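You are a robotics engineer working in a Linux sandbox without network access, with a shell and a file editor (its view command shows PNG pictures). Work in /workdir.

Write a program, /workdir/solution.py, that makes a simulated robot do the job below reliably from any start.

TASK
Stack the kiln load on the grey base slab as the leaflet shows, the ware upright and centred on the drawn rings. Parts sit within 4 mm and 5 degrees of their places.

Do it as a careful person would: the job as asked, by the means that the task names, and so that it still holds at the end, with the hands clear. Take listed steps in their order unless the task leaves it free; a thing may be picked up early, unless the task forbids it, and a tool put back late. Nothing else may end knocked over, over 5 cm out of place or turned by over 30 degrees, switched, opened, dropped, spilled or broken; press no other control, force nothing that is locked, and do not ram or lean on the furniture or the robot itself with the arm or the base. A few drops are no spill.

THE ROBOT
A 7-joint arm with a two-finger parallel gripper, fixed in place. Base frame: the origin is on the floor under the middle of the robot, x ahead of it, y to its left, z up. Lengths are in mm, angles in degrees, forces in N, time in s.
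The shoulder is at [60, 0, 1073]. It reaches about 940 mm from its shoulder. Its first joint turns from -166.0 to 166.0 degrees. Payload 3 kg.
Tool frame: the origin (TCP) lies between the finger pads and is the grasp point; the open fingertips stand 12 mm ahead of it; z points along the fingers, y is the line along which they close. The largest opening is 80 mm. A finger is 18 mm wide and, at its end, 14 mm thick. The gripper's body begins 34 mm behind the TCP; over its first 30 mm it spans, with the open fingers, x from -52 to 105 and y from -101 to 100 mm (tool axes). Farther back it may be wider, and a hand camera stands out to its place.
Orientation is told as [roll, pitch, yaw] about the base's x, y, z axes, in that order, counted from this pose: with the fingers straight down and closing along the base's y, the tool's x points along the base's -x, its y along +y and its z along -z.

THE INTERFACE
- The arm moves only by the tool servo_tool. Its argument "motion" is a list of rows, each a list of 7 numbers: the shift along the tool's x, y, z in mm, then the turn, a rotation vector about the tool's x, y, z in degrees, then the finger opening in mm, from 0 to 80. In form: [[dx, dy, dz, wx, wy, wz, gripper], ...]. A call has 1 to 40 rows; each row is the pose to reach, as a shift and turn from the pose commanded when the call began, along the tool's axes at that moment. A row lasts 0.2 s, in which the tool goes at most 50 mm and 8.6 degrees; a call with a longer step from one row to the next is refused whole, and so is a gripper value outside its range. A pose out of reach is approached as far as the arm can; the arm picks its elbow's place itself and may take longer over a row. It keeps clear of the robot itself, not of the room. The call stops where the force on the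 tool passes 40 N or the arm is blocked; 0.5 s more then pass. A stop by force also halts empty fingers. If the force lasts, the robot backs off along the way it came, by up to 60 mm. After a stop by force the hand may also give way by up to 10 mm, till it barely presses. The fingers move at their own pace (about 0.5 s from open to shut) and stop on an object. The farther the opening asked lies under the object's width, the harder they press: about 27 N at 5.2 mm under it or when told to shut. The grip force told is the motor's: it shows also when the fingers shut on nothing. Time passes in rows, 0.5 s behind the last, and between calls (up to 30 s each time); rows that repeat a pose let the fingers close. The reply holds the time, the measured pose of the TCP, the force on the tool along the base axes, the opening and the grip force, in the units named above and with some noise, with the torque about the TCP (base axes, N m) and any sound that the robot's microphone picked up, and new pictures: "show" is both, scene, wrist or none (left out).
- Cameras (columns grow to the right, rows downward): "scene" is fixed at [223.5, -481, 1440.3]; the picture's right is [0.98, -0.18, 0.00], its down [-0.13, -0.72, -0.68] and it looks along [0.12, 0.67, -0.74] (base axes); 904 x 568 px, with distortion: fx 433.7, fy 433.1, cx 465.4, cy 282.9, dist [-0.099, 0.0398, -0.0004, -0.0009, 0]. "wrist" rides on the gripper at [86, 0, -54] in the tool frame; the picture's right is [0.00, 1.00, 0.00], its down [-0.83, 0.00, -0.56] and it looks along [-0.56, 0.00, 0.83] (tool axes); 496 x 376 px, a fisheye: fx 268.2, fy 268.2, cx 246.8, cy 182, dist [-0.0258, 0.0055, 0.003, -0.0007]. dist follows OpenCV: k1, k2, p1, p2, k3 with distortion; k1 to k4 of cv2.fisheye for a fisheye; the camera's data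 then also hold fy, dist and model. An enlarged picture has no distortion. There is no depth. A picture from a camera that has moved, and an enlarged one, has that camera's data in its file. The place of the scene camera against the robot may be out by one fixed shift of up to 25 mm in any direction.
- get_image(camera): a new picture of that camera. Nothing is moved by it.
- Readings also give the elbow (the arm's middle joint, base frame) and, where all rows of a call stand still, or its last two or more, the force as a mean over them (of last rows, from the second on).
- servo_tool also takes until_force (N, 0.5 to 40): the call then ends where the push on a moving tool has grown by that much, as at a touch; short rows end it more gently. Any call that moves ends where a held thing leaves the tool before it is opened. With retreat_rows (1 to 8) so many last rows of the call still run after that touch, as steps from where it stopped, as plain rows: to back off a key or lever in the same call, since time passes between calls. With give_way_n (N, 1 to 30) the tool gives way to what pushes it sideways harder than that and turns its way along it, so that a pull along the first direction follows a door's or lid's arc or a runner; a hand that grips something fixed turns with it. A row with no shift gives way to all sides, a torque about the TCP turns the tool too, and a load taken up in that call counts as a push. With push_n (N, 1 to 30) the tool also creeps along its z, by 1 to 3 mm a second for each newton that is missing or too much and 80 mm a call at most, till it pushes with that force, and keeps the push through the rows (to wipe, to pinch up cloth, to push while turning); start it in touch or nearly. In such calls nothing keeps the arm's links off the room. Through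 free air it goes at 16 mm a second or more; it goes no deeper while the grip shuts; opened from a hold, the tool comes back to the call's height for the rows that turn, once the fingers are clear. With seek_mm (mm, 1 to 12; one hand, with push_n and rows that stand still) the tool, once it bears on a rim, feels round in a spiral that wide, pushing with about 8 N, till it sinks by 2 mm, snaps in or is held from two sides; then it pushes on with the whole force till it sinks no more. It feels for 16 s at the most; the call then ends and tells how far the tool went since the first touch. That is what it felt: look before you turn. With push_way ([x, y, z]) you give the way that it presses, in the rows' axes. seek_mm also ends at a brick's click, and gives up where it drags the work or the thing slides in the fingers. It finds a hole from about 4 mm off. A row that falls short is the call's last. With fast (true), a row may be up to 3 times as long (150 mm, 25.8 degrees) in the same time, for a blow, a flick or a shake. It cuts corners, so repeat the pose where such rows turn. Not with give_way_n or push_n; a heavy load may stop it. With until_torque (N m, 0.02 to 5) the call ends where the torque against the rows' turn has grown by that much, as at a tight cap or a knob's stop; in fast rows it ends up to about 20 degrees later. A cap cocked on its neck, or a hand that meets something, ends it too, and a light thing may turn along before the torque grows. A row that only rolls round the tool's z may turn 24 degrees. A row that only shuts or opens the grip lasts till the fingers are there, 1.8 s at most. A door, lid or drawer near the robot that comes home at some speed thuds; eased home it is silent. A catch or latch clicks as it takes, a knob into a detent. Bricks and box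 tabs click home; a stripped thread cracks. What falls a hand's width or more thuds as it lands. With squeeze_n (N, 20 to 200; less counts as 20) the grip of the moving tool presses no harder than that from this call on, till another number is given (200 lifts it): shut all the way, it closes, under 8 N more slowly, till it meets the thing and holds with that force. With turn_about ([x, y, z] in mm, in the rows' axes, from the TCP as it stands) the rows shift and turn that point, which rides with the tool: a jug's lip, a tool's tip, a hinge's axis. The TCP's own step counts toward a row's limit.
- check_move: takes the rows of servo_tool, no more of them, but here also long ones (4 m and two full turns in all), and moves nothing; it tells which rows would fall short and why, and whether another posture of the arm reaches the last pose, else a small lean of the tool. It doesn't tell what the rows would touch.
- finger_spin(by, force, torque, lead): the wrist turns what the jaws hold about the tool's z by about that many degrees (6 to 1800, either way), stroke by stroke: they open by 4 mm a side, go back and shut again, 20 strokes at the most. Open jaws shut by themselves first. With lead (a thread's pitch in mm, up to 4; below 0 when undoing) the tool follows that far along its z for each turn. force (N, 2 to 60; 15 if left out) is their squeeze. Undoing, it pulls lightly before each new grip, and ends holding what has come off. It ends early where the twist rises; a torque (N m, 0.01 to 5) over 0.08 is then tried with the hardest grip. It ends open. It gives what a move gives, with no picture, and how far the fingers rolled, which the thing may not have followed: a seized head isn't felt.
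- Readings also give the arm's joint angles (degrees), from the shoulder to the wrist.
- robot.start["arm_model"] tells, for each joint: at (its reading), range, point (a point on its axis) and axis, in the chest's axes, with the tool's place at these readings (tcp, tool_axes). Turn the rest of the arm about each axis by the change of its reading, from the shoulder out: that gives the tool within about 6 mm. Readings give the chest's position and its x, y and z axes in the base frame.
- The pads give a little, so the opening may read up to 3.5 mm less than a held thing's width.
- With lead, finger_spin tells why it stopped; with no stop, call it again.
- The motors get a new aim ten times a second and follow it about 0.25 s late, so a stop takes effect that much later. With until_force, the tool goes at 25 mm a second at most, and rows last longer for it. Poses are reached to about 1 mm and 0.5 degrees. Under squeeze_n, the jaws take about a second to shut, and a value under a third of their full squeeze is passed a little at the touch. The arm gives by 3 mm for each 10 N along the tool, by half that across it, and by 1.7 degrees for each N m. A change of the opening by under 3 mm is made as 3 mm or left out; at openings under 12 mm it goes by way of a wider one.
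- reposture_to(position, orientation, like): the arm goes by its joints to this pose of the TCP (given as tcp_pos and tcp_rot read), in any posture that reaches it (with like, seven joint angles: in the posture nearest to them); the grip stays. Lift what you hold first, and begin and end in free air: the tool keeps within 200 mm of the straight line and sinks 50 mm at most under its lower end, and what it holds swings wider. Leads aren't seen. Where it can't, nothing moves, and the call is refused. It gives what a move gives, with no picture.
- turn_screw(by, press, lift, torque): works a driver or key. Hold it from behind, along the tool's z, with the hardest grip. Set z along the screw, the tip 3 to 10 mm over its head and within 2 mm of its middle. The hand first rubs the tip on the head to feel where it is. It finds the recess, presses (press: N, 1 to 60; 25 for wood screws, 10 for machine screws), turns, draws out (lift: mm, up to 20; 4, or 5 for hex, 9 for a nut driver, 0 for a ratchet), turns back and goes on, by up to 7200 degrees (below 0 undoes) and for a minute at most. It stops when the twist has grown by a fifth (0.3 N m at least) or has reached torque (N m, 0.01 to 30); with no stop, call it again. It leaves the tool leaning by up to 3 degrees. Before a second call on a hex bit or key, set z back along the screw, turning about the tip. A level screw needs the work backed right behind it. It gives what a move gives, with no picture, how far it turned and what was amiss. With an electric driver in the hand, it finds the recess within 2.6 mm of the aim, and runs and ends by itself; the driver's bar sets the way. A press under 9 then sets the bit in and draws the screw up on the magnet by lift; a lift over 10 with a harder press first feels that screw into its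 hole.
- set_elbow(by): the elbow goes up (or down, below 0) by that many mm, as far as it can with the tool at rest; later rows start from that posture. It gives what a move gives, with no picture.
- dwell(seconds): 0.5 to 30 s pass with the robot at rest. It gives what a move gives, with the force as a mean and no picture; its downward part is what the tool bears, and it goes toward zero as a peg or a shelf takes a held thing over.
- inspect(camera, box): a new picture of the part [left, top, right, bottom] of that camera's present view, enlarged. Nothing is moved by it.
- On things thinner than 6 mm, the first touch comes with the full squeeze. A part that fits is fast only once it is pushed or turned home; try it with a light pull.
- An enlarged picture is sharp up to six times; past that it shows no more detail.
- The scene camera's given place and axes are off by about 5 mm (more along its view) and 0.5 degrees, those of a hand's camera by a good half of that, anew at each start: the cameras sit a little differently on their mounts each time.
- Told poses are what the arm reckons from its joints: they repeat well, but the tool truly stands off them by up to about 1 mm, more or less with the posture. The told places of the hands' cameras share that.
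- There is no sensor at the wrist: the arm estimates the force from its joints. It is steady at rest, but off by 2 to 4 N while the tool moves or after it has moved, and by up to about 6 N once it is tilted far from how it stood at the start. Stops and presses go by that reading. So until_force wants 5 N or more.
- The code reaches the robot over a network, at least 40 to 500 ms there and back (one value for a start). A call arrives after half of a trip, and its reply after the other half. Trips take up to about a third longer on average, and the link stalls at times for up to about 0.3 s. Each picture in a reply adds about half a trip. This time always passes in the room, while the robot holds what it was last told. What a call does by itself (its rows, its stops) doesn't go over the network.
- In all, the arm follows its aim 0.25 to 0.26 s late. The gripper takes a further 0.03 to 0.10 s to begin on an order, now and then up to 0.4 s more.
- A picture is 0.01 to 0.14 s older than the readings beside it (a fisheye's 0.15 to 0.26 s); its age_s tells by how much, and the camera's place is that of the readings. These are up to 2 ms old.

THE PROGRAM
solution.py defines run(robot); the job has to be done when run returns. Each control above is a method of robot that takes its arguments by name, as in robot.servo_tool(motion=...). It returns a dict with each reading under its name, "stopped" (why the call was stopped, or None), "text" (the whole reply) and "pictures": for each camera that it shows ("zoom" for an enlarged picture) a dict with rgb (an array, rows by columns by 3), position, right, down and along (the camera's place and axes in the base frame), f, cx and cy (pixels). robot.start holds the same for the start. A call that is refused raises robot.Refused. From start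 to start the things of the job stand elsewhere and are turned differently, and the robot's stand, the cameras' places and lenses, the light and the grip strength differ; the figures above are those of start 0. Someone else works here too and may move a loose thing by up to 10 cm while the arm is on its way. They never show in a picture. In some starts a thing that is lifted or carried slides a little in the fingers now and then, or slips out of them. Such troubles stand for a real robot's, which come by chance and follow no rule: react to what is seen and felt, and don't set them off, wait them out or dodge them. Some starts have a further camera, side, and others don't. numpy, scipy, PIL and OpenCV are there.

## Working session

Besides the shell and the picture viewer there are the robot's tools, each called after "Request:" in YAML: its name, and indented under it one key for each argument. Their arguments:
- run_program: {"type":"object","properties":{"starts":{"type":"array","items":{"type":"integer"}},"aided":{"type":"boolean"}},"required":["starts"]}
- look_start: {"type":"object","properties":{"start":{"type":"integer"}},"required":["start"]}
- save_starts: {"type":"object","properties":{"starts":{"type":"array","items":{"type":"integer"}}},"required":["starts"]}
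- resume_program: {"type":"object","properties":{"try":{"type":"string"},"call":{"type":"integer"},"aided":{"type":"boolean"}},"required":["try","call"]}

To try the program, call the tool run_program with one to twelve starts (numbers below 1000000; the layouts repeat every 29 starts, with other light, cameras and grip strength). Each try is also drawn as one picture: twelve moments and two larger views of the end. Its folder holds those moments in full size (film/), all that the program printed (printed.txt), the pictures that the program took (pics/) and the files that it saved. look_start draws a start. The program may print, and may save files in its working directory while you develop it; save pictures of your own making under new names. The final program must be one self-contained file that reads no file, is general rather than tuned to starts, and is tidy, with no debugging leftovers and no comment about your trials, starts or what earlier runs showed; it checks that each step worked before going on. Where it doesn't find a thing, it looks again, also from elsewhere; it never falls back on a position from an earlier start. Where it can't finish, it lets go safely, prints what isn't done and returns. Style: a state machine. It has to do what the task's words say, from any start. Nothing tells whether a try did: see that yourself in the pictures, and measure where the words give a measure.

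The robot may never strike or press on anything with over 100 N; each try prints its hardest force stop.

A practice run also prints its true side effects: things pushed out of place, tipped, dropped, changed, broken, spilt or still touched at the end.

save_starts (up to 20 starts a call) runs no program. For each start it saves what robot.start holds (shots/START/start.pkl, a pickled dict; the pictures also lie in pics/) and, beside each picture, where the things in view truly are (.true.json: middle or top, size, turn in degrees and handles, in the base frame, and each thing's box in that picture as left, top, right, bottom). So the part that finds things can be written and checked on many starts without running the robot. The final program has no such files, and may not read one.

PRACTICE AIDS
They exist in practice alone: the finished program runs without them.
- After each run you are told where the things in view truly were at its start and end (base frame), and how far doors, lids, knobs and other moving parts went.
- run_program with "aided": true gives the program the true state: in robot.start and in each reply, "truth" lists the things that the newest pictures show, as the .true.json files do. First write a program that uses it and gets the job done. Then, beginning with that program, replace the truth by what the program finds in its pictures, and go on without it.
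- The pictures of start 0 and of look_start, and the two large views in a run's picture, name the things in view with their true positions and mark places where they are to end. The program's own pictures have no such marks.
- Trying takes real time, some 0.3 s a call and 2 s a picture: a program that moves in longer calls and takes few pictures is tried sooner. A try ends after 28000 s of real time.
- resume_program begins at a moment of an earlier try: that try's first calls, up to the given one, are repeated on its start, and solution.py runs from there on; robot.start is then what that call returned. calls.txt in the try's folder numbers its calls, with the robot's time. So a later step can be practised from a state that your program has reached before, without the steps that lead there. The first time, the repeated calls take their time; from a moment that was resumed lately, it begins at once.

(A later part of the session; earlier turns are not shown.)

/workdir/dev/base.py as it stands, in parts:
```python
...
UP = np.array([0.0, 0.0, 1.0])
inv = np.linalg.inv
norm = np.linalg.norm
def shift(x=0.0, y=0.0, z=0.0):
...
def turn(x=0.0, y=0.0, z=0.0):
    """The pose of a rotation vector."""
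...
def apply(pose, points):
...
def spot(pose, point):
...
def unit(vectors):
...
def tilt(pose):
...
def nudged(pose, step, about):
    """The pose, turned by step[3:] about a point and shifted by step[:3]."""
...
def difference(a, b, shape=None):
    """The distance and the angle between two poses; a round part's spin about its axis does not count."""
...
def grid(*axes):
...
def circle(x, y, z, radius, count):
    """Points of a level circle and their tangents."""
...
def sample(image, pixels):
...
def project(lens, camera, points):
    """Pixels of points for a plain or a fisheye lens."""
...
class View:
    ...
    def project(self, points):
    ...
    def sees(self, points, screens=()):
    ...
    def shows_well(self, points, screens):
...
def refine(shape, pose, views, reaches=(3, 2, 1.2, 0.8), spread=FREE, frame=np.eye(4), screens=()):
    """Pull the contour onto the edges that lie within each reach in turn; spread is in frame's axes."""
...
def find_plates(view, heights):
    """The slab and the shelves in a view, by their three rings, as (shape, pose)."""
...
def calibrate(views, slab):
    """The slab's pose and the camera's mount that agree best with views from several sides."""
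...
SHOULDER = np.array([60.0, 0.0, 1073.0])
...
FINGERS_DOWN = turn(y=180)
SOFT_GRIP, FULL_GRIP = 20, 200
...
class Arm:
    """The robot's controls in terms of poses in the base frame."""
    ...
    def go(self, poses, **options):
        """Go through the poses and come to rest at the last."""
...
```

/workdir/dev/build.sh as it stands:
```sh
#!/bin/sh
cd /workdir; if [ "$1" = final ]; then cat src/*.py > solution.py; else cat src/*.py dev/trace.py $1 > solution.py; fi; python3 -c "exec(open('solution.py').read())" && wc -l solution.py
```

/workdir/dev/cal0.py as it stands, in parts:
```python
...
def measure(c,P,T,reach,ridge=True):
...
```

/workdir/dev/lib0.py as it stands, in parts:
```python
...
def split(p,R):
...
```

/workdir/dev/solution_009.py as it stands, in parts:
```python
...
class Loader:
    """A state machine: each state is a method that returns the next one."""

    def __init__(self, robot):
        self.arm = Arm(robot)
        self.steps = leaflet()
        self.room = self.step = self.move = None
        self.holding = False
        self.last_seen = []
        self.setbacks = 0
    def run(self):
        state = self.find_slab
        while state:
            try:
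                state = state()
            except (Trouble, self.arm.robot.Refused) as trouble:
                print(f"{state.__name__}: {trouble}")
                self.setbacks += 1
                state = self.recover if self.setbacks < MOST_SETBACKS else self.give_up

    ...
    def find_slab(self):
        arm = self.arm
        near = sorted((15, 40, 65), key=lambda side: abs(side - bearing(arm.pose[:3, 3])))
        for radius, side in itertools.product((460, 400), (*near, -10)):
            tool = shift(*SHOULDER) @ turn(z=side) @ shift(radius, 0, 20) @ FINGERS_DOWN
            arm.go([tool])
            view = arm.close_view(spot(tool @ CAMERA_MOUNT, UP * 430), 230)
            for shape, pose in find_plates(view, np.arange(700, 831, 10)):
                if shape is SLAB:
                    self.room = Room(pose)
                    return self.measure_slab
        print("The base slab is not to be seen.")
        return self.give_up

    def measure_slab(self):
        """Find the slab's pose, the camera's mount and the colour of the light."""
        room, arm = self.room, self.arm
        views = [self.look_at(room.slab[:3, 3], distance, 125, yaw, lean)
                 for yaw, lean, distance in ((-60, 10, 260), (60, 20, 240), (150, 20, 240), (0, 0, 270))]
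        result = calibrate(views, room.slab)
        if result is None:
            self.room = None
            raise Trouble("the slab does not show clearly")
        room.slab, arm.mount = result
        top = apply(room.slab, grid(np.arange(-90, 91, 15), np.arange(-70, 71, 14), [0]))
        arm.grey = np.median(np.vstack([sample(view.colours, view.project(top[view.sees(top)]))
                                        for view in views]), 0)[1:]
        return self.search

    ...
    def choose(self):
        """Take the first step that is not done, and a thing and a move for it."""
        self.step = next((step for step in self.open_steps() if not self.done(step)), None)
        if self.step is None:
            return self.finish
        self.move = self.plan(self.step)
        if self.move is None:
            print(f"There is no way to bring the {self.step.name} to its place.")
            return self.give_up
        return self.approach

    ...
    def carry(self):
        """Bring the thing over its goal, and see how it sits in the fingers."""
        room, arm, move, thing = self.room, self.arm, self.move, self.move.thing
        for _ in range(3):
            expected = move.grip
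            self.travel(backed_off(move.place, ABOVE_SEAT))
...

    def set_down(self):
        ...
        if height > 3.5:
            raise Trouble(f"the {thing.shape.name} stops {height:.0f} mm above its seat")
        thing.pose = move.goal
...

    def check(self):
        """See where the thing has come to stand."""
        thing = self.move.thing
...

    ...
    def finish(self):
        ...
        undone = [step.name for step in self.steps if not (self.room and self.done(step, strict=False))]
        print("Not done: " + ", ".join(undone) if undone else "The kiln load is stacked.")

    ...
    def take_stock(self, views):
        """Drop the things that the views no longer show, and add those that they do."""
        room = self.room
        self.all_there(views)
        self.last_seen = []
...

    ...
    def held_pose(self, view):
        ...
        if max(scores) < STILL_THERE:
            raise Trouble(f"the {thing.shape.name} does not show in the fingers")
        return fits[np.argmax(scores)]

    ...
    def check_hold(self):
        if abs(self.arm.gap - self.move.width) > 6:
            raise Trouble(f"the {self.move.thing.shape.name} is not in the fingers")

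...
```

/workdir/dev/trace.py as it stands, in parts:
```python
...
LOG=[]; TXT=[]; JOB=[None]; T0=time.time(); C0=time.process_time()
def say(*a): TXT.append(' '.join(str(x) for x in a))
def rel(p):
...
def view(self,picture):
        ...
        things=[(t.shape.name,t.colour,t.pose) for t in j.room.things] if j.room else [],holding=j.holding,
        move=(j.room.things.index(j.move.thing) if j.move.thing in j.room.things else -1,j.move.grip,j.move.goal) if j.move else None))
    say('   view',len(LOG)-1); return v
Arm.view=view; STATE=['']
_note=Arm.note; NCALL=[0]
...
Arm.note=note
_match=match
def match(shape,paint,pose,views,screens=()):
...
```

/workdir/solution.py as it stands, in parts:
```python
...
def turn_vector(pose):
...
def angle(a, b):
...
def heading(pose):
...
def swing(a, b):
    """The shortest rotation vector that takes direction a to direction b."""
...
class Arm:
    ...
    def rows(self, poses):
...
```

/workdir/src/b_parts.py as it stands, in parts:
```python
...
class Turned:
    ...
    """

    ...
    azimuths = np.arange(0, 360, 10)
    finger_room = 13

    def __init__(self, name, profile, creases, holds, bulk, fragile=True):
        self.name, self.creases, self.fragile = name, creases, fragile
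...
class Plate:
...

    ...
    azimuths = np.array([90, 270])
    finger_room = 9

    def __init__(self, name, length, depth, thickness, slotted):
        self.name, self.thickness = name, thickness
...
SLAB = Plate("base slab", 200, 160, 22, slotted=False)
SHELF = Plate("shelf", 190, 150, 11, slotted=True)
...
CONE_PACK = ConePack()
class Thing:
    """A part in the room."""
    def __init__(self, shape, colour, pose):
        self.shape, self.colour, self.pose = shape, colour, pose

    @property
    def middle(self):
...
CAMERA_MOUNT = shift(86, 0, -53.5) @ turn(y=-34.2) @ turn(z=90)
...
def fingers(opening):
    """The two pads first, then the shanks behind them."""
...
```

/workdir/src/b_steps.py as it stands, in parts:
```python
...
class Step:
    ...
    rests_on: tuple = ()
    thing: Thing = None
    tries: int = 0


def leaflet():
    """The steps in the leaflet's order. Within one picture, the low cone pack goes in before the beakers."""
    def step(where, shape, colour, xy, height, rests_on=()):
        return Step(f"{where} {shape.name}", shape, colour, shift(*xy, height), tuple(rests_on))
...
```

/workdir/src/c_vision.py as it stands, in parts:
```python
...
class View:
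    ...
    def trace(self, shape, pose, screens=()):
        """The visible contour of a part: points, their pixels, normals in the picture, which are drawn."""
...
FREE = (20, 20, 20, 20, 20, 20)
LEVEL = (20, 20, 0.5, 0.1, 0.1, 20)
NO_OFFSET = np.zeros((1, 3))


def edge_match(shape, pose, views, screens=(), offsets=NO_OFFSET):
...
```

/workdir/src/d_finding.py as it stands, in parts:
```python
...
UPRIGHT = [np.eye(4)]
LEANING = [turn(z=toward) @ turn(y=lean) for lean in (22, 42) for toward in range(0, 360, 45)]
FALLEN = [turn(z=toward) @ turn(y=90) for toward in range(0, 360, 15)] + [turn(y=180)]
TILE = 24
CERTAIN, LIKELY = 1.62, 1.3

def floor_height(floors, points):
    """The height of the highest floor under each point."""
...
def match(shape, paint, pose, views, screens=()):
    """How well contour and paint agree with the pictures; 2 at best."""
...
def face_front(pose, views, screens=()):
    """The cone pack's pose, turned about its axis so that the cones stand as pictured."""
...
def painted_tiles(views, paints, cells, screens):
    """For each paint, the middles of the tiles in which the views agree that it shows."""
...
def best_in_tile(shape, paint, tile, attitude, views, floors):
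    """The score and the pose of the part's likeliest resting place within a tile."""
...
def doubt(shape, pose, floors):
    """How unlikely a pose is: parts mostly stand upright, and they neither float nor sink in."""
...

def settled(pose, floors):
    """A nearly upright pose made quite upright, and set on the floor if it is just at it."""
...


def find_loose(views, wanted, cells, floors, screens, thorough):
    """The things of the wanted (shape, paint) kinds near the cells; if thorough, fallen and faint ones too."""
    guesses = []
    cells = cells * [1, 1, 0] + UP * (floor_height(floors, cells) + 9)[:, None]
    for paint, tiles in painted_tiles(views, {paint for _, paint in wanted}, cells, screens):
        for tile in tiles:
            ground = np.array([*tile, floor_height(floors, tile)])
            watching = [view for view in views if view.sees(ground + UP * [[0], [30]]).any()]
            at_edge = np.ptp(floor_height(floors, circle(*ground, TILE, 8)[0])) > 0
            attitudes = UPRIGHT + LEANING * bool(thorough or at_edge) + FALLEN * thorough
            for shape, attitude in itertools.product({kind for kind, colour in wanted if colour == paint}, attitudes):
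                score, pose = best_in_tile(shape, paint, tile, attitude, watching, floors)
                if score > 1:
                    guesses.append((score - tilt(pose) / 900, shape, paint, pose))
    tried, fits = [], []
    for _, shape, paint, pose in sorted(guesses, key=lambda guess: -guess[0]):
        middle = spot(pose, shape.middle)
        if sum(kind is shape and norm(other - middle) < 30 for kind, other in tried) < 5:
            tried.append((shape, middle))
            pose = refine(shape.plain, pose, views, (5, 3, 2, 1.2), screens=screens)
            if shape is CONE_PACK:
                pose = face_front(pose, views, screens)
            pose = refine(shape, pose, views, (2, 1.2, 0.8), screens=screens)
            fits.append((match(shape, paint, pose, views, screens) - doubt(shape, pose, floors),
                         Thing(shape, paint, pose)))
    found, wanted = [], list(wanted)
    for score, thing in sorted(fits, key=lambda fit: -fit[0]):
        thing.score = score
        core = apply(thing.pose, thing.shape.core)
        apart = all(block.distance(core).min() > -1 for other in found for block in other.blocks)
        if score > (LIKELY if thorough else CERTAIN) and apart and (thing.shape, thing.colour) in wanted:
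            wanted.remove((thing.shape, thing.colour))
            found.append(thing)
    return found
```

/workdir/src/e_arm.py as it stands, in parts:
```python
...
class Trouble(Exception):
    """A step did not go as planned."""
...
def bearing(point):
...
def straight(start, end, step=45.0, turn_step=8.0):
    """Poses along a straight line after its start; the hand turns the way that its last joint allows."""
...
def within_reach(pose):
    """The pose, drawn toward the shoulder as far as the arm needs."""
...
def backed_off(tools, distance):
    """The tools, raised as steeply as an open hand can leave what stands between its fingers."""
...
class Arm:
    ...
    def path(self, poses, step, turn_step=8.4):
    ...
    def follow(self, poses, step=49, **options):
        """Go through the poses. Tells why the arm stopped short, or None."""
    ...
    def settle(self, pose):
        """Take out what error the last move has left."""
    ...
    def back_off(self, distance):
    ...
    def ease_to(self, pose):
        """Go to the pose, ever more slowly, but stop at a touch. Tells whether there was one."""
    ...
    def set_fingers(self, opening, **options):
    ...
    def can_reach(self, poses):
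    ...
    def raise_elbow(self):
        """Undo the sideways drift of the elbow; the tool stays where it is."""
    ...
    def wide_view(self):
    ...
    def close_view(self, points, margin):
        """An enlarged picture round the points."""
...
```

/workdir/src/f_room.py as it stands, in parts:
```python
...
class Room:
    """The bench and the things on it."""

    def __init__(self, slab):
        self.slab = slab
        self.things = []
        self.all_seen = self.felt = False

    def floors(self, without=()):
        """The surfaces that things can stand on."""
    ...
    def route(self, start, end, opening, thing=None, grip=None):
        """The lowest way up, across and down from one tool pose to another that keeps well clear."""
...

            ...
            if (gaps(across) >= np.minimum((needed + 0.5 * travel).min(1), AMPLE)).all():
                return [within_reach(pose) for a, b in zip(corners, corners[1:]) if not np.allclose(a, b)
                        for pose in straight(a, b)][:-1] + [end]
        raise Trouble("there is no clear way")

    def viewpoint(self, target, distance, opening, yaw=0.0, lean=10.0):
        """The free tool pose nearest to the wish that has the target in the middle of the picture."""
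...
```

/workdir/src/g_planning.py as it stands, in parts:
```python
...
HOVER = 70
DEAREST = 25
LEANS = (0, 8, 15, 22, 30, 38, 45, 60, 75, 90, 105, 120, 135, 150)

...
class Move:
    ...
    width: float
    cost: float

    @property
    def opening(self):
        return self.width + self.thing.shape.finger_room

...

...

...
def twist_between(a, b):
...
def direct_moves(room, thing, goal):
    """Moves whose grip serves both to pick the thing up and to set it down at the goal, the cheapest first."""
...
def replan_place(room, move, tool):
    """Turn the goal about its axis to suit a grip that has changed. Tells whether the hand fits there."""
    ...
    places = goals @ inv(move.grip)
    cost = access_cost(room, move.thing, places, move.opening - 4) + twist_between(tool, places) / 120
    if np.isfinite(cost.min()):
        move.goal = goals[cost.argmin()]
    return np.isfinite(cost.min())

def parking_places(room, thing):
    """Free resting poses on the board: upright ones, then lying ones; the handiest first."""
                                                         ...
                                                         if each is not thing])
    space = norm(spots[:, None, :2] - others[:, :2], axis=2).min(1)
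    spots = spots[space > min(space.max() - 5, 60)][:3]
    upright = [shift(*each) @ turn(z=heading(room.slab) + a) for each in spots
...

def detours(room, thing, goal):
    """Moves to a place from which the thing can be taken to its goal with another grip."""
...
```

```bash
cd /workdir; python3 - <<'EOF'
p='src/d_finding.py'; s=open(p).read()
i=s.index('def find_loose')
s=s[:i]+'''def find_loose(views, wanted, cells, floors, screens, thorough):
    """Things of the wanted (shape, paint) kinds near the cells, as (score, thing), the likeliest first.

    Only a thorough search takes in fallen things."""
    guesses = []
    cells = cells * [1, 1, 0] + UP * (floor_height(floors, cells) + 9)[:, None]
    for paint, tiles in painted_tiles(views, {paint for _, paint in wanted}, cells, screens):
        for tile in tiles:
            ground = np.array([*tile, floor_height(floors, tile)])
            watching = [view for view in views if view.sees(ground + UP * [[0], [30]]).any()]
            at_edge = np.ptp(floor_height(floors, circle(*ground, TILE, 8)[0])) > 0
            attitudes = UPRIGHT + LEANING * bool(thorough or at_edge) + FALLEN * thorough
            for shape, attitude in itertools.product({kind for kind, colour in wanted if colour == paint}, attitudes):
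                score, pose = best_in_tile(shape, paint, tile, attitude, watching, floors)
                if score > 1 and has_room(shape, pose, screens):
                    guesses.append((score - tilt(pose) / 900, shape, paint, pose))
    tried, fits = [], []
    for _, shape, paint, pose in sorted(guesses, key=lambda guess: -guess[0]):
        middle = spot(pose, shape.middle)
        if sum(kind is shape and norm(other - middle) < 30 for kind, other in tried) < 5:
            tried.append((shape, middle))
            pose = refine(shape.plain, pose, views, (5, 3, 2, 1.2), screens=screens)
            if shape is CONE_PACK:
                pose = face_front(pose, views, screens)
            pose = refine(shape, pose, views, (2, 1.2, 0.8), screens=screens)
            fits.append((match(shape, paint, pose, views, screens) - doubt(shape, pose, floors),
                         Thing(shape, paint, pose)))
    wanted, taken = list(wanted), list(screens)
    for score, thing in sorted(fits, key=lambda fit: -fit[0]):
        if score > LIKELY and thing.kind in wanted and has_room(thing.shape, thing.pose, taken):
            wanted.remove(thing.kind)
            taken += thing.blocks
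            yield score, thing
'''
s=s.replace('''def settled(''','''def has_room(shape, pose, blocks):
    core = apply(pose, shape.core)
    return all((block.distance(core) < -1).mean() < 0.15 for block in blocks)


def settled(''')
s=s.replace('CERTAIN, LIKELY = 1.62, 1.3','CERTAIN, CONFIRMED, LIKELY, FAINT = 1.62, 1.45, 1.28, 1.0')
open(p,'w').write(s)

p='src/b_parts.py'; s=open(p).read()
s=s.replace('''        self.shape, self.colour, self.pose = shape, colour, pose
''','''        self.shape, self.colour, self.pose = shape, colour, pose
        self.kind = shape, colour
''')
s=s.replace('''    finger_room = 13
''','''    finger_room = 13
    lead_in = 13  # from this height above its seat on, it meets a peg or a rim
''')
s=s.replace('''    finger_room = 9
''','''    finger_room = 9
    lead_in = 24
''')
open(p,'w').write(s)

p='src/b_steps.py'; s=open(p).read()
s=s.replace('''    thing: Thing = None
    tries: int = 0
''','''    tries: int = 0

    @property
    def kind(self):
        return self.shape, self.colour
''')
open(p,'w').write(s)

p='src/f_room.py'; s=open(p).read()
s=s.replace('''    def __init__(self, slab):
        self.slab = slab
        self.things = []
        self.all_seen = self.felt = False
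''','''    def __init__(self, slab, things=(), all_seen=False):
        self.slab, self.things, self.all_seen = slab, list(things), all_seen
''')
s=s.replace('''                return [within_reach(pose) for a, b in zip(corners, corners[1:]) if not np.allclose(a, b)
                        for pose in straight(a, b)][:-1] + [end]
''','''                legs = [straight(a, b) + [b] for a, b in zip(corners, corners[1:]) if not np.allclose(a, b)]
                return [within_reach(pose) for leg in legs for pose in leg][:-2] + [end]
''')
open(p,'w').write(s)

p='src/g_planning.py'; s=open(p).read()
s=s.replace('''    cost: float

''','''    cost: float
    fit_error: np.ndarray = None  # from the pose that a picture gives for the held thing to its known pose
    mishaps: int = 0

''')
i=s.index('def detours')
s=s[:i]+'''def detours(room, thing, goal, later):
    """Moves to a place from which the thing can be taken to its goal with another grip, in the later room."""
    start = thing.pose
    for place in parking_places(room, thing):
        for move in itertools.islice(direct_moves(room, thing, place), 3):
            thing.pose = move.goal
            onward = next(direct_moves(later, thing, goal), None)
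            thing.pose = start
            if not onward:
                break
            move.cost += onward.cost + REGRIP_COST
            yield move


# ---------------------------------------------------------------- progress

PLACED, TOLERATED = (2.8, 3.5), (3.9, 4.9)


class Load:
    """The leaflet's steps, held against what is in the room."""

    def __init__(self, room):
        self.room, self.steps = room, leaflet()

    def place(self, step):
        return self.room.slab @ step.place

    def part(self, step):
        """The thing that is at the step's place, however well it sits there."""
        return next((thing for thing in self.room.things
                     if thing.kind == step.kind and difference(thing.pose, self.place(step))[0] < 22), None)

    def stacked(self):
        return list(filter(None, map(self.part, self.steps)))

    def loose(self, kind=None):
        stacked = self.stacked()
        return [thing for thing in self.room.things if thing not in stacked and kind in (None, thing.kind)]

    def missing(self):
        """The kinds of parts whose whereabouts are not known."""
        kinds = Counter(step.kind for step in self.steps) - Counter(thing.kind for thing in self.room.things)
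        return list(kinds.elements())

    def closed_steps(self):
        """The steps whose parts lie under a shelf or carry another part."""
        begun = [step for step in self.steps if self.part(step)]
        top = max((self.steps.index(step) for step in begun if step.shape is SHELF), default=0)
        return self.steps[:top] + [under for step in begun for under in step.rests_on if self.part(under)]

    def next_step(self):
        closed = self.closed_steps()
        return next((step for step in self.steps
                     if step not in closed and not self.done(step, PLACED if step.tries < 3 else TOLERATED)), None)

    def goal(self, step, slack=0.6):
        """The step's place, moved along with the parts that carry it but for some slack."""
        offsets = [self.part(under).pose[:2, 3] - self.place(under)[:2, 3] for under in step.rests_on
                   if self.part(under)]
        offset = np.mean(offsets or [np.zeros(2)], 0)
        return shift(*unit(offset) * max(norm(offset) - slack, 0)) @ self.place(step)

    def done(self, step, limits=TOLERATED):
        thing = self.part(step)
        return bool(thing) and all(np.less(difference(thing.pose, target, step.shape), limits).all()
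                                   for target in (self.place(step), self.goal(step, 0)))

    def room_before(self, step, thing):
        """The room as it will be when this thing is wanted for this step."""
        turn_of = self.steps.index(step)
        to_come = {each.kind for each in self.steps[turn_of:]} - {step.kind}
        return Room(self.room.slab, [Thing(*each.kind, self.place(each)) for each in self.steps[:turn_of]]
                    + [other for other in self.loose() if other is thing or other.kind in to_come], True)
'''
s=s.replace('DEAREST = 25\n','DEAR, DEAREST, REGRIP_COST = 9, 25, 3\n')
open(p,'w').write(s)
EOF
cat > src/h_job.py <<'EOF'


# ---------------------------------------------------------------- the job

MOST_SETBACKS = 30
ABOVE_SEAT = 34
# Pressing on a shelf can tip it or topple its props, so parts are let go this far above their seats.
LET_GO = 1.3
SHAKY = (4, 4, 4, 8, 8, 8)
IN_FINGERS = (3, 0.5, 3, 1, 10, 10)
SWEEPS = ((-55, 350, 0), (30, 300, 40), (-150, 300, -40), (-40, 300, 120))


class Loader:
    """A state machine: each state is a method that returns the next one."""

    def __init__(self, robot):
        self.arm = Arm(robot)
        self.room = self.load = self.step = self.move = None
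        self.holding = self.reviewed = self.searched = False
        self.suspected = []  # places at which to look for missing things
        self.cornered = []  # (step, thing) for things that the stack will make hard to get at
        self.bad_picks = []
        self.setbacks = 0

    def run(self):
        state = self.find_slab
        while state:
            try:
                state = state()
            except (Trouble, self.arm.robot.Refused) as trouble:
                print(f"{state.__name__}: {trouble}")
                self.setbacks += 1
                state = self.recover if self.setbacks < MOST_SETBACKS else self.give_up

    # ---- states: getting to know the bench

    def find_slab(self):
        arm = self.arm
        near = sorted((15, 40, 65), key=lambda side: abs(side - bearing(arm.pose[:3, 3])))
        for radius, side in itertools.product((460, 400), (*near, -10)):
            tool = shift(*SHOULDER) @ turn(z=side) @ shift(radius, 0, 20) @ FINGERS_DOWN
            arm.go([tool])
            view = arm.close_view(spot(tool @ CAMERA_MOUNT, UP * 430), 230)
            for shape, pose in find_plates(view, np.arange(700, 831, 10)):
                if shape is SLAB:
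                    self.room = Room(pose)
                    return self.measure_slab
        print("The base slab is not to be seen.")
        return self.give_up

    def measure_slab(self):
        """Find the slab's pose, the camera's mount and the colour of the light."""
        room, arm = self.room, self.arm
        views = [self.look_at(room.slab[:3, 3], distance, 125, yaw, lean)
                 for yaw, lean, distance in ((-60, 10, 260), (60, 20, 240), (150, 20, 240), (0, 0, 270))]
        result = calibrate(views, room.slab)
        if result is None:
            raise Trouble("the slab does not show clearly")
        room.slab, arm.mount = result
        top = apply(room.slab, grid(np.arange(-90, 91, 15), np.arange(-70, 71, 14), [0]))
        arm.grey = np.median(np.vstack([sample(view.colours, view.project(top[view.sees(top)]))
                                        for view in views]), 0)[1:]
        self.load = Load(room)
        return self.search

    def search(self):
        """Look for whatever is missing: where it is suspected, and all along the bench."""
        room = self.room
        room.all_seen = False
        self.look_closer()
        for y, distance, yaw in SWEEPS:
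            if self.load.missing():
                way = 1 if spot(inv(room.slab), self.arm.pose[:3, 3])[0] < 0 else -1
                views = [self.look_at(spot(room.slab, [x, y, 0]), distance, 0.56 * distance, yaw)
                         for x in np.linspace(-380, 340, 5)[::way]]
                self.suspected += self.take_stock(views, CERTAIN)
                self.look_closer()
        room.all_seen = self.searched = True
        self.cornered = list(self.find_cornered())
        return self.choose

    # ---- states: one part after the other

    def choose(self):
        """Take the first step that is not done, and a thing and a move for it."""
        step = self.step = self.load.next_step()
        self.move = None
        if self.arm.heard_fall or not self.reviewed and (step is None or step.shape is SHELF):
            return self.review
        if step is None:
            return self.finish
        self.move = self.early_move() or self.plan(step) or self.clearing_move(step)
        if self.move:
            return self.approach
        if self.load.missing() and not self.searched:
            return self.search
        print(f"There is no way to bring the {step.name} to its place.")
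        return self.give_up

    def review(self):
        """Measure all that is open to view on the stack."""
        load = self.load
        self.arm.heard_fall = False
        closed = [load.part(step) for step in load.closed_steps()]
        things = [thing for thing in load.stacked() if thing not in closed]
        if things:
            middle = spot(self.room.slab, UP * 15 + UP * min(thing.pose[2, 3] - self.room.slab[2, 3] for thing in things))
            self.expect([self.look_at(middle, 270, 125, yaw, 15) for yaw in (-50, 50)], things)
        self.reviewed = True
        return self.choose

    def approach(self):
        arm, move = self.arm, self.move
        planned = move.pick
        arm.opening = move.opening
        self.travel(backed_off(planned, HOVER))
        arm.raise_elbow()
        self.view = arm.wide_view()
        self.expect([self.view], [move.thing])
        distance, degrees = difference(planned, move.pick)
        if distance > 4 or degrees > 6 or self.load.next_step() is not self.step:
            self.setbacks += 0.5
            return self.choose if self.setbacks < MOST_SETBACKS else self.give_up
        return self.grip

    def grip(self):
        arm, move, thing = self.arm, self.move, self.move.thing
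        arm.go([backed_off(move.pick, 38)], 2 * SLOW)
        arm.go([move.pick], until_force=TOUCH)
        self.expect([arm.wide_view()], [thing], [self.view])
        arm.settle(move.pick)
        self.holding = True
        arm.set_fingers(0, squeeze_n=SOFT_GRIP)
        if not thing.shape.fragile:
            arm.set_fingers(0, squeeze_n=FULL_GRIP)
        move.grip = centred(inv(arm.pose) @ thing.pose, inv(arm.pose) @ move.pick)
        self.check_hold()
        seen = self.held_pose()
        distance, degrees = difference(seen, move.grip, thing.shape)
        if distance > 3.5 or degrees > 6:
            move.grip = seen
        move.fit_error = inv(seen) @ move.grip
        arm.go([within_reach(shift(z=25) @ arm.pose)], SLOW)
        return self.carry

    def carry(self):
        """Bring the thing over its goal, and see how it sits in the fingers."""
        arm, move = self.arm, self.move
        self.check_hold()
        if not replan_place(self.room, move, arm.pose):
            return self.park
        self.travel(backed_off(move.place, ABOVE_SEAT))
        arm.go([backed_off(move.place, move.thing.shape.lead_in + 6)], SLOW)
        self.check_hold()
        seen = self.held_pose() @ move.fit_error
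        distance, degrees = difference(seen, move.grip, move.thing.shape)
        if distance > 1.1 or degrees > 2.2:
            move.grip = seen
        if distance > 3 or degrees > 4:
            raise Trouble(f"the {move.thing.shape.name} has slid in the fingers")
        return self.set_down

    def set_down(self):
        arm, move, thing = self.arm, self.move, self.move.thing
        arm.settle(backed_off(move.place, thing.shape.lead_in))
        touched = arm.ease_to(backed_off(move.place, LET_GO))
        self.check_hold()
        height = arm.pose[2, 3] - move.place[2, 3]
        if touched and height > 5:
            move.goal = shift(*turn(z=120 * move.mishaps)[:3, 0] * 1.5) @ move.goal
            raise Trouble(f"the {thing.shape.name} stops {height:.0f} mm above its seat")
        thing.pose = move.goal
        self.release()
        return self.check

    def check(self):
        """See where the thing has come to stand."""
        if self.load.part(self.step) is self.move.thing:
            self.step.tries += 1
        self.expect([self.arm.wide_view()], [self.move.thing])
        return self.choose

    # ---- states: trouble and the end

    def recover(self):
        arm, move = self.arm, self.move
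        if self.load is None:
            return self.find_slab
        if self.holding and self.grip_is_sound() and move.fit_error is not None:
            move.mishaps += 1
            arm.go([within_reach(shift(z=20) @ arm.pose)], SLOW)
            return self.carry if move.mishaps < 4 else self.park if move.mishaps < 7 else self.put_down
        if self.holding:
            self.forget(move.thing, arm.pose[:3, 3], move.thing.middle)
            self.release()
        elif move:
            if arm.reply["stopped"]:
                self.bad_picks.append(move.pick)
                self.suspected.append(move.thing.middle)
            if difference(arm.pose, move.pick)[0] < HOVER / 2:
                arm.back_off(HOVER)
        self.move = None
        return self.search

    def park(self):
        """Find a free place on the board for a thing that has to be gripped anew."""
        move = self.move
        move.mishaps = max(move.mishaps, 4)
        for move.goal in parking_places(self.room, move.thing):
            if replan_place(self.room, move, self.arm.pose):
                return self.carry
        return self.put_down

    def put_down(self):
        """Lay the thing on the board just as it hangs."""
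        arm, thing = self.arm, self.move.thing
        place = parking_places(self.room, thing)[0][:3, 3]
        with contextlib.suppress(Trouble):
            self.travel(shift(*place + UP * 120 - arm.pose[:3, 3]) @ arm.pose)
        self.let_down()
        self.forget(thing, arm.pose[:3, 3])
        return self.search

    def give_up(self):
        with contextlib.suppress(Trouble, self.arm.robot.Refused):
            if self.holding:
                self.let_down()
        return self.finish

    def finish(self):
        with contextlib.suppress(Trouble, self.arm.robot.Refused):
            if self.load:
                self.travel(self.room.viewpoint(spot(self.room.slab, [0, -40, 147]), 300, self.arm.opening))
        undone = [step for step in self.load.steps if not self.load.done(step)] if self.load else leaflet()
        print("Not done: " + ", ".join(step.name for step in undone) if undone else "The kiln load is stacked.")

    # ---- what is where

    def forget(self, thing, *places):
        if thing in self.room.things:
            self.room.things.remove(thing)
        self.suspected += places
        self.searched = False

    def look_closer(self):
        while self.suspected:
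            place = np.array([*self.suspected[0][:2], self.room.slab[2, 3]])
            views = [self.look_at(place, 290, 150, yaw) for yaw in (-45, 45)]
            self.take_stock(views, CONFIRMED)
            self.suspected = [other for other in self.suspected
                              if self.load.missing() and norm(other[:2] - place[:2]) > 50]

    def take_stock(self, views, bar):
        """Drop the things that the views no longer show, and add those that they do.

        Gives the places of the finds that stay under the bar."""
        room, load = self.room, self.load
        self.confirm(views, load.loose())
        for view in views:
            if (SHELF, "grey") in load.missing():
                for shape, pose in find_plates(view, room.slab[2, 3] + np.array([5, -11, 61, 147])):
                    if shape is SHELF and all(norm(thing.middle - pose[:3, 3]) > 50
                                              for thing in room.things if thing.shape is SHELF):
                        room.things.append(Thing(SHELF, "grey", refine(SHELF, pose, views)))
        cells = apply(room.slab, grid(np.arange(-600, 421, 6), np.arange(-260, 141, 6), [0]))
        for thorough in (False, True):
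            wanted = [kind for kind in load.missing() if kind[0] is not SHELF]
            finds = list(find_loose(views, wanted, cells, room.floors(), room.screens(), thorough))
            sure = [thing for score, thing in finds if score > (bar if thorough else CERTAIN)]
            for thing in sure:
                thing.pose = settled(thing.pose, room.floors())
            room.things += sure
        return [thing.middle for _, thing in finds if thing not in sure]

    def confirm(self, views, measured, earlier_views=(), needed=()):
        """Check the known things against the views, and measure some of them anew. Gives those that are gone."""
        room, gone = self.room, []
        closed = [self.load.part(step) for step in self.load.closed_steps()]
        for thing in list(room.things):
            screens, core = room.screens((thing,)), apply(thing.pose, thing.shape.core)
            clear = views if thing in needed else [view for view in views if view.shows_well(core, screens)]
            if clear and thing not in closed:
                score, pose = measure(thing, clear, [*clear, *earlier_views], screens, room.floors((thing,)))
                if score < (LIKELY if thing in needed else FAINT):
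                    self.forget(thing, thing.middle)
                    gone.append(thing)
                elif thing in needed or thing in measured and score > CERTAIN:
                    thing.pose = pose
        return gone

    def expect(self, views, things, earlier_views=()):
        gone = self.confirm(views, (), earlier_views, things)
        if gone:
            raise Trouble(f"a {gone[0].shape.name} is not where it was")

    def held_pose(self):
        """The held thing's pose in the frame of the tool, by a new picture."""
        move, thing, view = self.move, self.move.thing, self.arm.wide_view()
        screens, fits = self.room.screens((thing,)), []
        for x, z, swivel in ((0, 0, 0), (0, 6, 0), (0, 3, 12), (0, 3, -12), (0, 13, 0), (6, 3, 0), (-6, 3, 0),
                             (0, 3, 26), (0, 3, -26), (0, 3, 42), (0, 3, -42)):
            guess = view.tool @ nudged(move.grip, np.array([x, 0, z, 0, swivel, 0]), np.zeros(3))
            pose = refine(thing.shape, guess, [view], (4, 2.5, 1.5, 0.8), IN_FINGERS, view.tool, screens)
            fits.append((match(thing.shape, thing.colour, pose, [view], screens) + (0 if fits else 0.05), pose))
        score, pose = max(fits, key=lambda fit: fit[0])
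        if score < FAINT:
            raise Trouble(f"the {thing.shape.name} does not show in the fingers")
        return inv(view.tool) @ pose

    # ---- what to move

    def plan(self, step):
        """The cheapest way to bring a thing to the step's place, if need be with a change of grip."""
        room, goal = self.room, self.load.goal(step)
        things = self.load.loose(step.kind)
        on_stack = [thing for thing in things if norm(thing.middle[:2] - goal[:2, 3]) < 45]
        things = list(filter(None, [self.load.part(step)])) or on_stack or things
        moves = [self.first_possible(heapq.merge(*(direct_moves(room, thing, goal) for thing in things),
                                                 key=lambda move: move.cost))]
        if moves[0] is None or moves[0].cost > DEAR:
            moves += [self.first_possible(detours(room, thing, goal, room)) for thing in things]
        return min(filter(None, moves), key=lambda move: move.cost, default=None)

    def find_cornered(self):
        load = self.load
        for thing in load.loose():
            step = [step for step in load.steps if step.kind == thing.kind][-1]
            if thing.shape is not SHELF and norm(thing.middle - self.room.slab[:3, 3]) < 300:
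                move = next(direct_moves(load.room_before(step, thing), thing, load.place(step)), None)
                if move is None or move.cost > DEAR:
                    yield step, thing

    def early_move(self):
        """A move that takes a cornered thing to a better place while that is still easy."""
        for step, thing in self.cornered:
            if thing in self.load.loose():
                later = self.load.room_before(step, thing)
                move = self.first_possible(detours(self.room, thing, self.load.place(step), later))
                if move and move.cost < DEAR + REGRIP_COST:
                    return move
        return None

    def clearing_move(self, step):
        """A move that takes away a loose thing that bars the step."""
        room, goal = self.room, self.load.goal(step)
        for thing, other in itertools.product(self.load.loose(step.kind), self.load.loose()):
            near = min(norm(other.middle - place) for place in (thing.middle, goal[:3, 3])) < 170
            if near and other is not thing and other.shape is not SHELF:
                cleared = Room(room.slab, [each for each in room.things if each is not other], True)
                if any(itertools.chain(direct_moves(cleared, thing, goal), detours(cleared, thing, goal, cleared))):
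                    move = self.first_possible(move for place in parking_places(room, other, thing.middle)
                                               for move in direct_moves(room, other, place))
                    if move:
                        return move
        return None

    def first_possible(self, moves):
        for move in moves:
            untried = all(np.greater(difference(move.pick, pick), (8, 25)).any() for pick in self.bad_picks)
            ends = [backed_off(move.pick, HOVER), move.pick, backed_off(move.place, HOVER), move.place]
            if untried and self.arm.can_reach(ends):
                return move
        return None

    # ---- moving

    def travel(self, tool):
        arm, move = self.arm, self.move
        load = (move.thing, move.grip) if self.holding else ()
        arm.go(self.room.route(arm.pose, tool, max(arm.gap, arm.opening), *load))

    def look_at(self, place, distance, margin, yaw, lean=10):
        self.arm.opening = 80
        self.travel(self.room.viewpoint(place, distance, 80, yaw, lean))
        self.arm.raise_elbow()
        return self.arm.close_view(place, margin)

    def grip_is_sound(self):
        return self.move.width * 0.45 < self.arm.gap < self.move.width + 6

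    def check_hold(self):
        if not self.grip_is_sound():
            raise Trouble(f"the {self.move.thing.shape.name} is not in the fingers")

    def let_down(self):
        self.arm.follow([shift(z=-350) @ self.arm.pose], 3, until_force=TOUCH)
        self.release()

    def release(self):
        self.holding = self.reviewed = False
        self.cornered = [pair for pair in self.cornered if pair[1] is not self.move.thing]
        self.arm.set_fingers(self.move.opening - 4)
        self.arm.back_off(HOVER)


def run(robot):
    Loader(robot).run()
EOF
```

```text
(no output)
```

```bash
cd /workdir; python3 - <<'EOF'
p='src/d_finding.py'; s=open(p).read()
i=s.index('def settled'); j=s.index('def find_loose')
s=s[:i]+'''def settled(pose, floors, within=9):
    """A nearly upright pose made quite upright, and set on the floor if it is just at it."""
    if tilt(pose) > within:
        return pose
    pose = nudged(pose, np.r_[0, 0, 0, swing(pose[:3, 2], UP)], spot(pose, UP * 15))
    gap = pose[2, 3] - floor_height(floors, pose[:3, 3])
    return shift(z=-gap) @ pose if abs(gap) < 2 else pose


def measure(thing, views, earlier_views, screens, floors):
    """A known thing's pose by new views, and how well they show it there."""
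    fits = []
    for reaches, spread, handicap in (((3, 2, 1.2, 0.8), LEVEL if tilt(thing.pose) < 0.1 else SHAKY, 0),
                                      ((6, 4, 2.5, 1.2, 0.8), SHAKY, 0.12)):
        pose = refine(thing.shape, thing.pose, [*views, *earlier_views], reaches, spread, screens=screens)
        fits.append((match(thing.shape, thing.colour, pose, views, screens) - handicap, settled(pose, floors, 3.5)))
    return max(fits, key=lambda fit: fit[0])


'''+s[j:]
open(p,'w').write(s)

p='src/c_vision.py'; s=open(p).read()
s=s.replace('''LEVEL = (20, 20, 0.5, 0.1, 0.1, 20)
''','''LEVEL = (20, 20, 0.5, 0.1, 0.1, 20)
SHAKY = (4, 4, 4, 8, 8, 8)
IN_FINGERS = (3, 0.5, 3, 1, 10, 10)
''')
open(p,'w').write(s)

p='src/h_job.py'; s=open(p).read()
s=s.replace('''SHAKY = (4, 4, 4, 8, 8, 8)
IN_FINGERS = (3, 0.5, 3, 1, 10, 10)
''','')
s=s.replace("measure(thing, clear, [*clear, *earlier_views], screens,","measure(thing, clear, earlier_views, screens,")
s=s.replace('''        move.grip = centred(inv(arm.pose) @ thing.pose, inv(arm.pose) @ move.pick)
''','''        error = inv(arm.pose) @ move.pick
        move.grip = shift(error[0, 3], 0, error[2, 3]) @ turn(y=turn_vector(error)[1]) @ move.grip
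''')
s=s.replace('''room.things.append(Thing(SHELF, "grey", refine(SHELF, pose, views)))''','''room.things.append(Thing(SHELF, "grey", settled(refine(SHELF, pose, views), room.floors())))''')
s=s.replace('''        while self.suspected:
            place =''','''        for _ in range(10):
            if not self.suspected:
                break
            place =''')
s=s.replace("        self.holding = self.reviewed = False\n        self.cornered","        self.holding = self.reviewed = self.searched = False\n        self.cornered")
s=s.replace('''        self.move = self.early_move() or self.plan(step) or self.clearing_move(step)
        if self.move:
            return self.approach
''','''        self.move = self.early_move() or self.plan(step) or self.clearing_move(step)
        self.choices += 1
        if self.move and self.choices < MOST_CHOICES:
            return self.approach
''')
s=s.replace('''            self.setbacks += 0.5
            return self.choose if self.setbacks < MOST_SETBACKS else self.give_up
''','''            return self.choose
''')
s=s.replace("        self.setbacks = 0\n","        self.setbacks = self.choices = 0\n")
s=s.replace("MOST_SETBACKS = 30\n","MOST_SETBACKS, MOST_CHOICES = 40, 70\n")
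s=s.replace("self.room = self.load = self.step = self.move = None","self.room = self.load = self.step = self.move = self.view = None")
open(p,'w').write(s)

p='src/g_planning.py'; s=open(p).read()
s=s.replace('''        return self.steps[:top] + [under for step in begun for under in step.rests_on if self.part(under)]
''','''        top += top > 0 and begun[-1].shape is not SHELF
        return self.steps[:top] + [under for step in begun for under in step.rests_on if self.part(under)]
''')
s=s.replace('''twist_between(tool, places) / 120
    if np.isfinite''','''twist_between(tool, places) / 120
    cost[1:] += 1
    if np.isfinite''')
s=s.replace('def parking_places(room, thing):','def parking_places(room, thing, away_from=SHOULDER):')
s=s.replace('''    space = norm(spots[:, None, :2] - others[:, :2], axis=2).min(1)
''','''    space = np.minimum(norm(spots[:, None, :2] - others[:, :2], axis=2).min(1), norm(spots - away_from, axis=1) / 2.5)
''')
open(p,'w').write(s)

p='dev/trace.py'; s=open(p).read()
i=s.index('_match=match'); 
s=s[:i]+'''_measure=measure
def measure(thing,views,earlier,screens,floors):
    sc,p=_measure(thing,views,earlier,screens,floors)
    if VERB[0]: d=difference(thing.pose,p,thing.shape); VERB[0].append(f"{thing.shape.name[:5]}{thing.colour[0]}={sc:.2f}({d[0]:.1f}/{d[1]:.0f})")
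    return sc,p
VERB=[None]
def wrapstate(name):
    f=getattr(Loader,name)
    def g(self):
        JOB[0]=self; STATE[0]=name; say(name.upper(),self.step.name if self.step else '',f'[{time.time()-T0:.0f}s cpu {time.process_time()-C0:.0f}]')
        try: r=f(self)
        except Exception as e: say('   !!',repr(e)); raise
        if name=='choose' and self.move and self.step:
            m=self.move; say('   plan',m.thing.shape.name,rel(m.thing.pose),'->',rel(m.goal),f'cost {m.cost:.1f} w{m.width} lean {angle(inv(m.grip)[:3,2],-UP):.0f}')
        if name=='search': say('   missing',[(s.name,c) for s,c in self.load.missing()],'cornered',[(s.name,rel(t.pose)) for s,t in self.cornered]); [say('     ',t.shape.name,t.colour,rel(t.pose)) for t in self.room.things]
        if name=='measure_slab': d=inv(CAMERA_MOUNT)@self.arm.mount; say('   slab',self.room.slab[:3,3],round(heading(self.room.slab),2),'mount',d[:3,3],turn_vector(d))
        if name=='check': t=self.move.thing; say('   placed',self.step.name,(inv(self.move.goal)@t.pose)[:3,3],'%.1f/%.1f'%difference(t.pose,self.load.place(self.step),t.shape))
        return r
    g.__name__=name; setattr(Loader,name,g)
for n in 'find_slab measure_slab search review choose approach grip carry set_down check recover park put_down give_up finish'.split():
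    if hasattr(Loader,n): wrapstate(n)
_confirm=Loader.confirm
def confirm(self,*a,**k):
    VERB[0]=['   seen']
    r=_confirm(self,*a,**k); say(*VERB[0]); VERB[0]=None
    if r: say('   LOST',[(t.shape.name,t.colour,rel(t.pose)) for t in r])
    return r
Loader.confirm=confirm
_fl=find_loose
def find_loose(views,wanted,cells,floors,screens,thorough):
    r=list(_fl(views,wanted,cells,floors,screens,thorough))
    if wanted: say('   found',thorough,[f"{t.shape.name[:5]}{t.colour[0]}={sc:.2f}"+(rel(t.pose) if sc<CERTAIN else '') for sc,t in r])
    return r
_held=Loader.held_pose
def held_pose(self):
    p=_held(self); m=self.move; g=p@m.fit_error if m.fit_error is not None else p
    v=LASTV[0]; sc=match(m.thing.shape,m.thing.colour,v.tool@p,[v],self.room.screens((m.thing,)))
    say('   inhand','first' if m.fit_error is None else 'later',f'{sc:.2f}','shift',g[:3,3]-m.grip[:3,3],'swing',swing(m.grip[:3,2],g[:3,2]),'spin',turn_vector(g@inv(m.grip))[2].round(1)); return p
Loader.held_pose=held_pose
def can_reach(self,poses):
    t=self.robot.check_move(motion=self.rows(self.path(poses, 200, 40)))["text"]; r="every row is in reach" in t
    if not r: say('   cannot reach',t[:260].replace('\\n',' | '))
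    return r
Arm.can_reach=can_reach
_run=run
def run(robot):
    try: _run(robot)
    finally:
        say(f'END {time.time()-T0:.0f}s cpu {time.process_time()-C0:.0f}')
        j=JOB[0]
        for s in j.load.steps if j.load else ():
            if j.load.part(s): say('  ',s.name,s.tries,(inv(j.load.place(s))@j.load.part(s).pose)[:3,3])
        open('trace.txt','w').write('\\n'.join(TXT)+'\\n'); pickle.dump(LOG,open('log.pkl','wb'))
'''
s=s.replace("    say('   view',len(LOG)-1); return v","    say('   view',len(LOG)-1); LASTV[0]=v; return v").replace("STATE=['']","STATE=['']; LASTV=[None]")
s=s.replace("move=(j.room.things.index(j.move.thing) if j.move.thing in j.room.things else -1,j.move.grip,j.move.goal) if j.move else None","move=(j.room.things.index(j.move.thing) if j.move.thing in j.room.things else -1,j.move.grip,j.move.goal,j.move.fit_error) if j.move else None")
open(p,'w').write(s)
EOF
sed -n 1,22p dev/trace.py | cut -c1-200; dev/build.sh; python3 -m pyflakes solution.py 2>/dev/null | head
```

```text
# ================= DEV ONLY
import pickle,time,os
np.set_printoptions(suppress=True,precision=1,linewidth=200)
LOG=[]; TXT=[]; JOB=[None]; T0=time.time(); C0=time.process_time()
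def say(*a): TXT.append(' '.join(str(x) for x in a))
def rel(p):
    s=JOB[0].room.slab if JOB[0] and JOB[0].room else np.eye(4); q=inv(s)@p
    return f"{q[:3,3].round(1)} t{tilt(q):.1f} h{heading(q):.0f}"
_view=Arm.view
def view(self,picture):
    v=_view(self,picture); pic=dict(picture); pic['rgb']=cv2.imencode('.jpg',picture['rgb'],[1,96])[1]; j=JOB[0]
    LOG.append(dict(tag=STATE[0],pic=pic,tool=self.pose,gap=self.gap,mount=self.mount,grey=self.grey,slab=j.room.slab if j.room else None,
        things=[(t.shape.name,t.colour,t.pose) for t in j.room.things] if j.room else [],holding=j.holding,
        move=(j.room.things.index(j.move.thing) if j.move.thing in j.room.things else -1,j.move.grip,j.move.goal,j.move.fit_error) if j.move else None))
    say('   view',len(LOG)-1); LASTV[0]=v; return v
Arm.view=view; STATE=['']; LASTV=[None]
_note=Arm.note; NCALL=[0]
def note(self,reply):
    _note(self,reply); NCALL[0]+=1
    if JOB[0]: say('   t%.1f'%reply['t'],rel(self.pose@FINGERS_DOWN),'gap',reply['finger_gap'],'gf',reply['finger_force'],'F',reply['wrist_force'],'q',np.round(reply['joint angles']).astype(int).tolis
1695 solution.py
```

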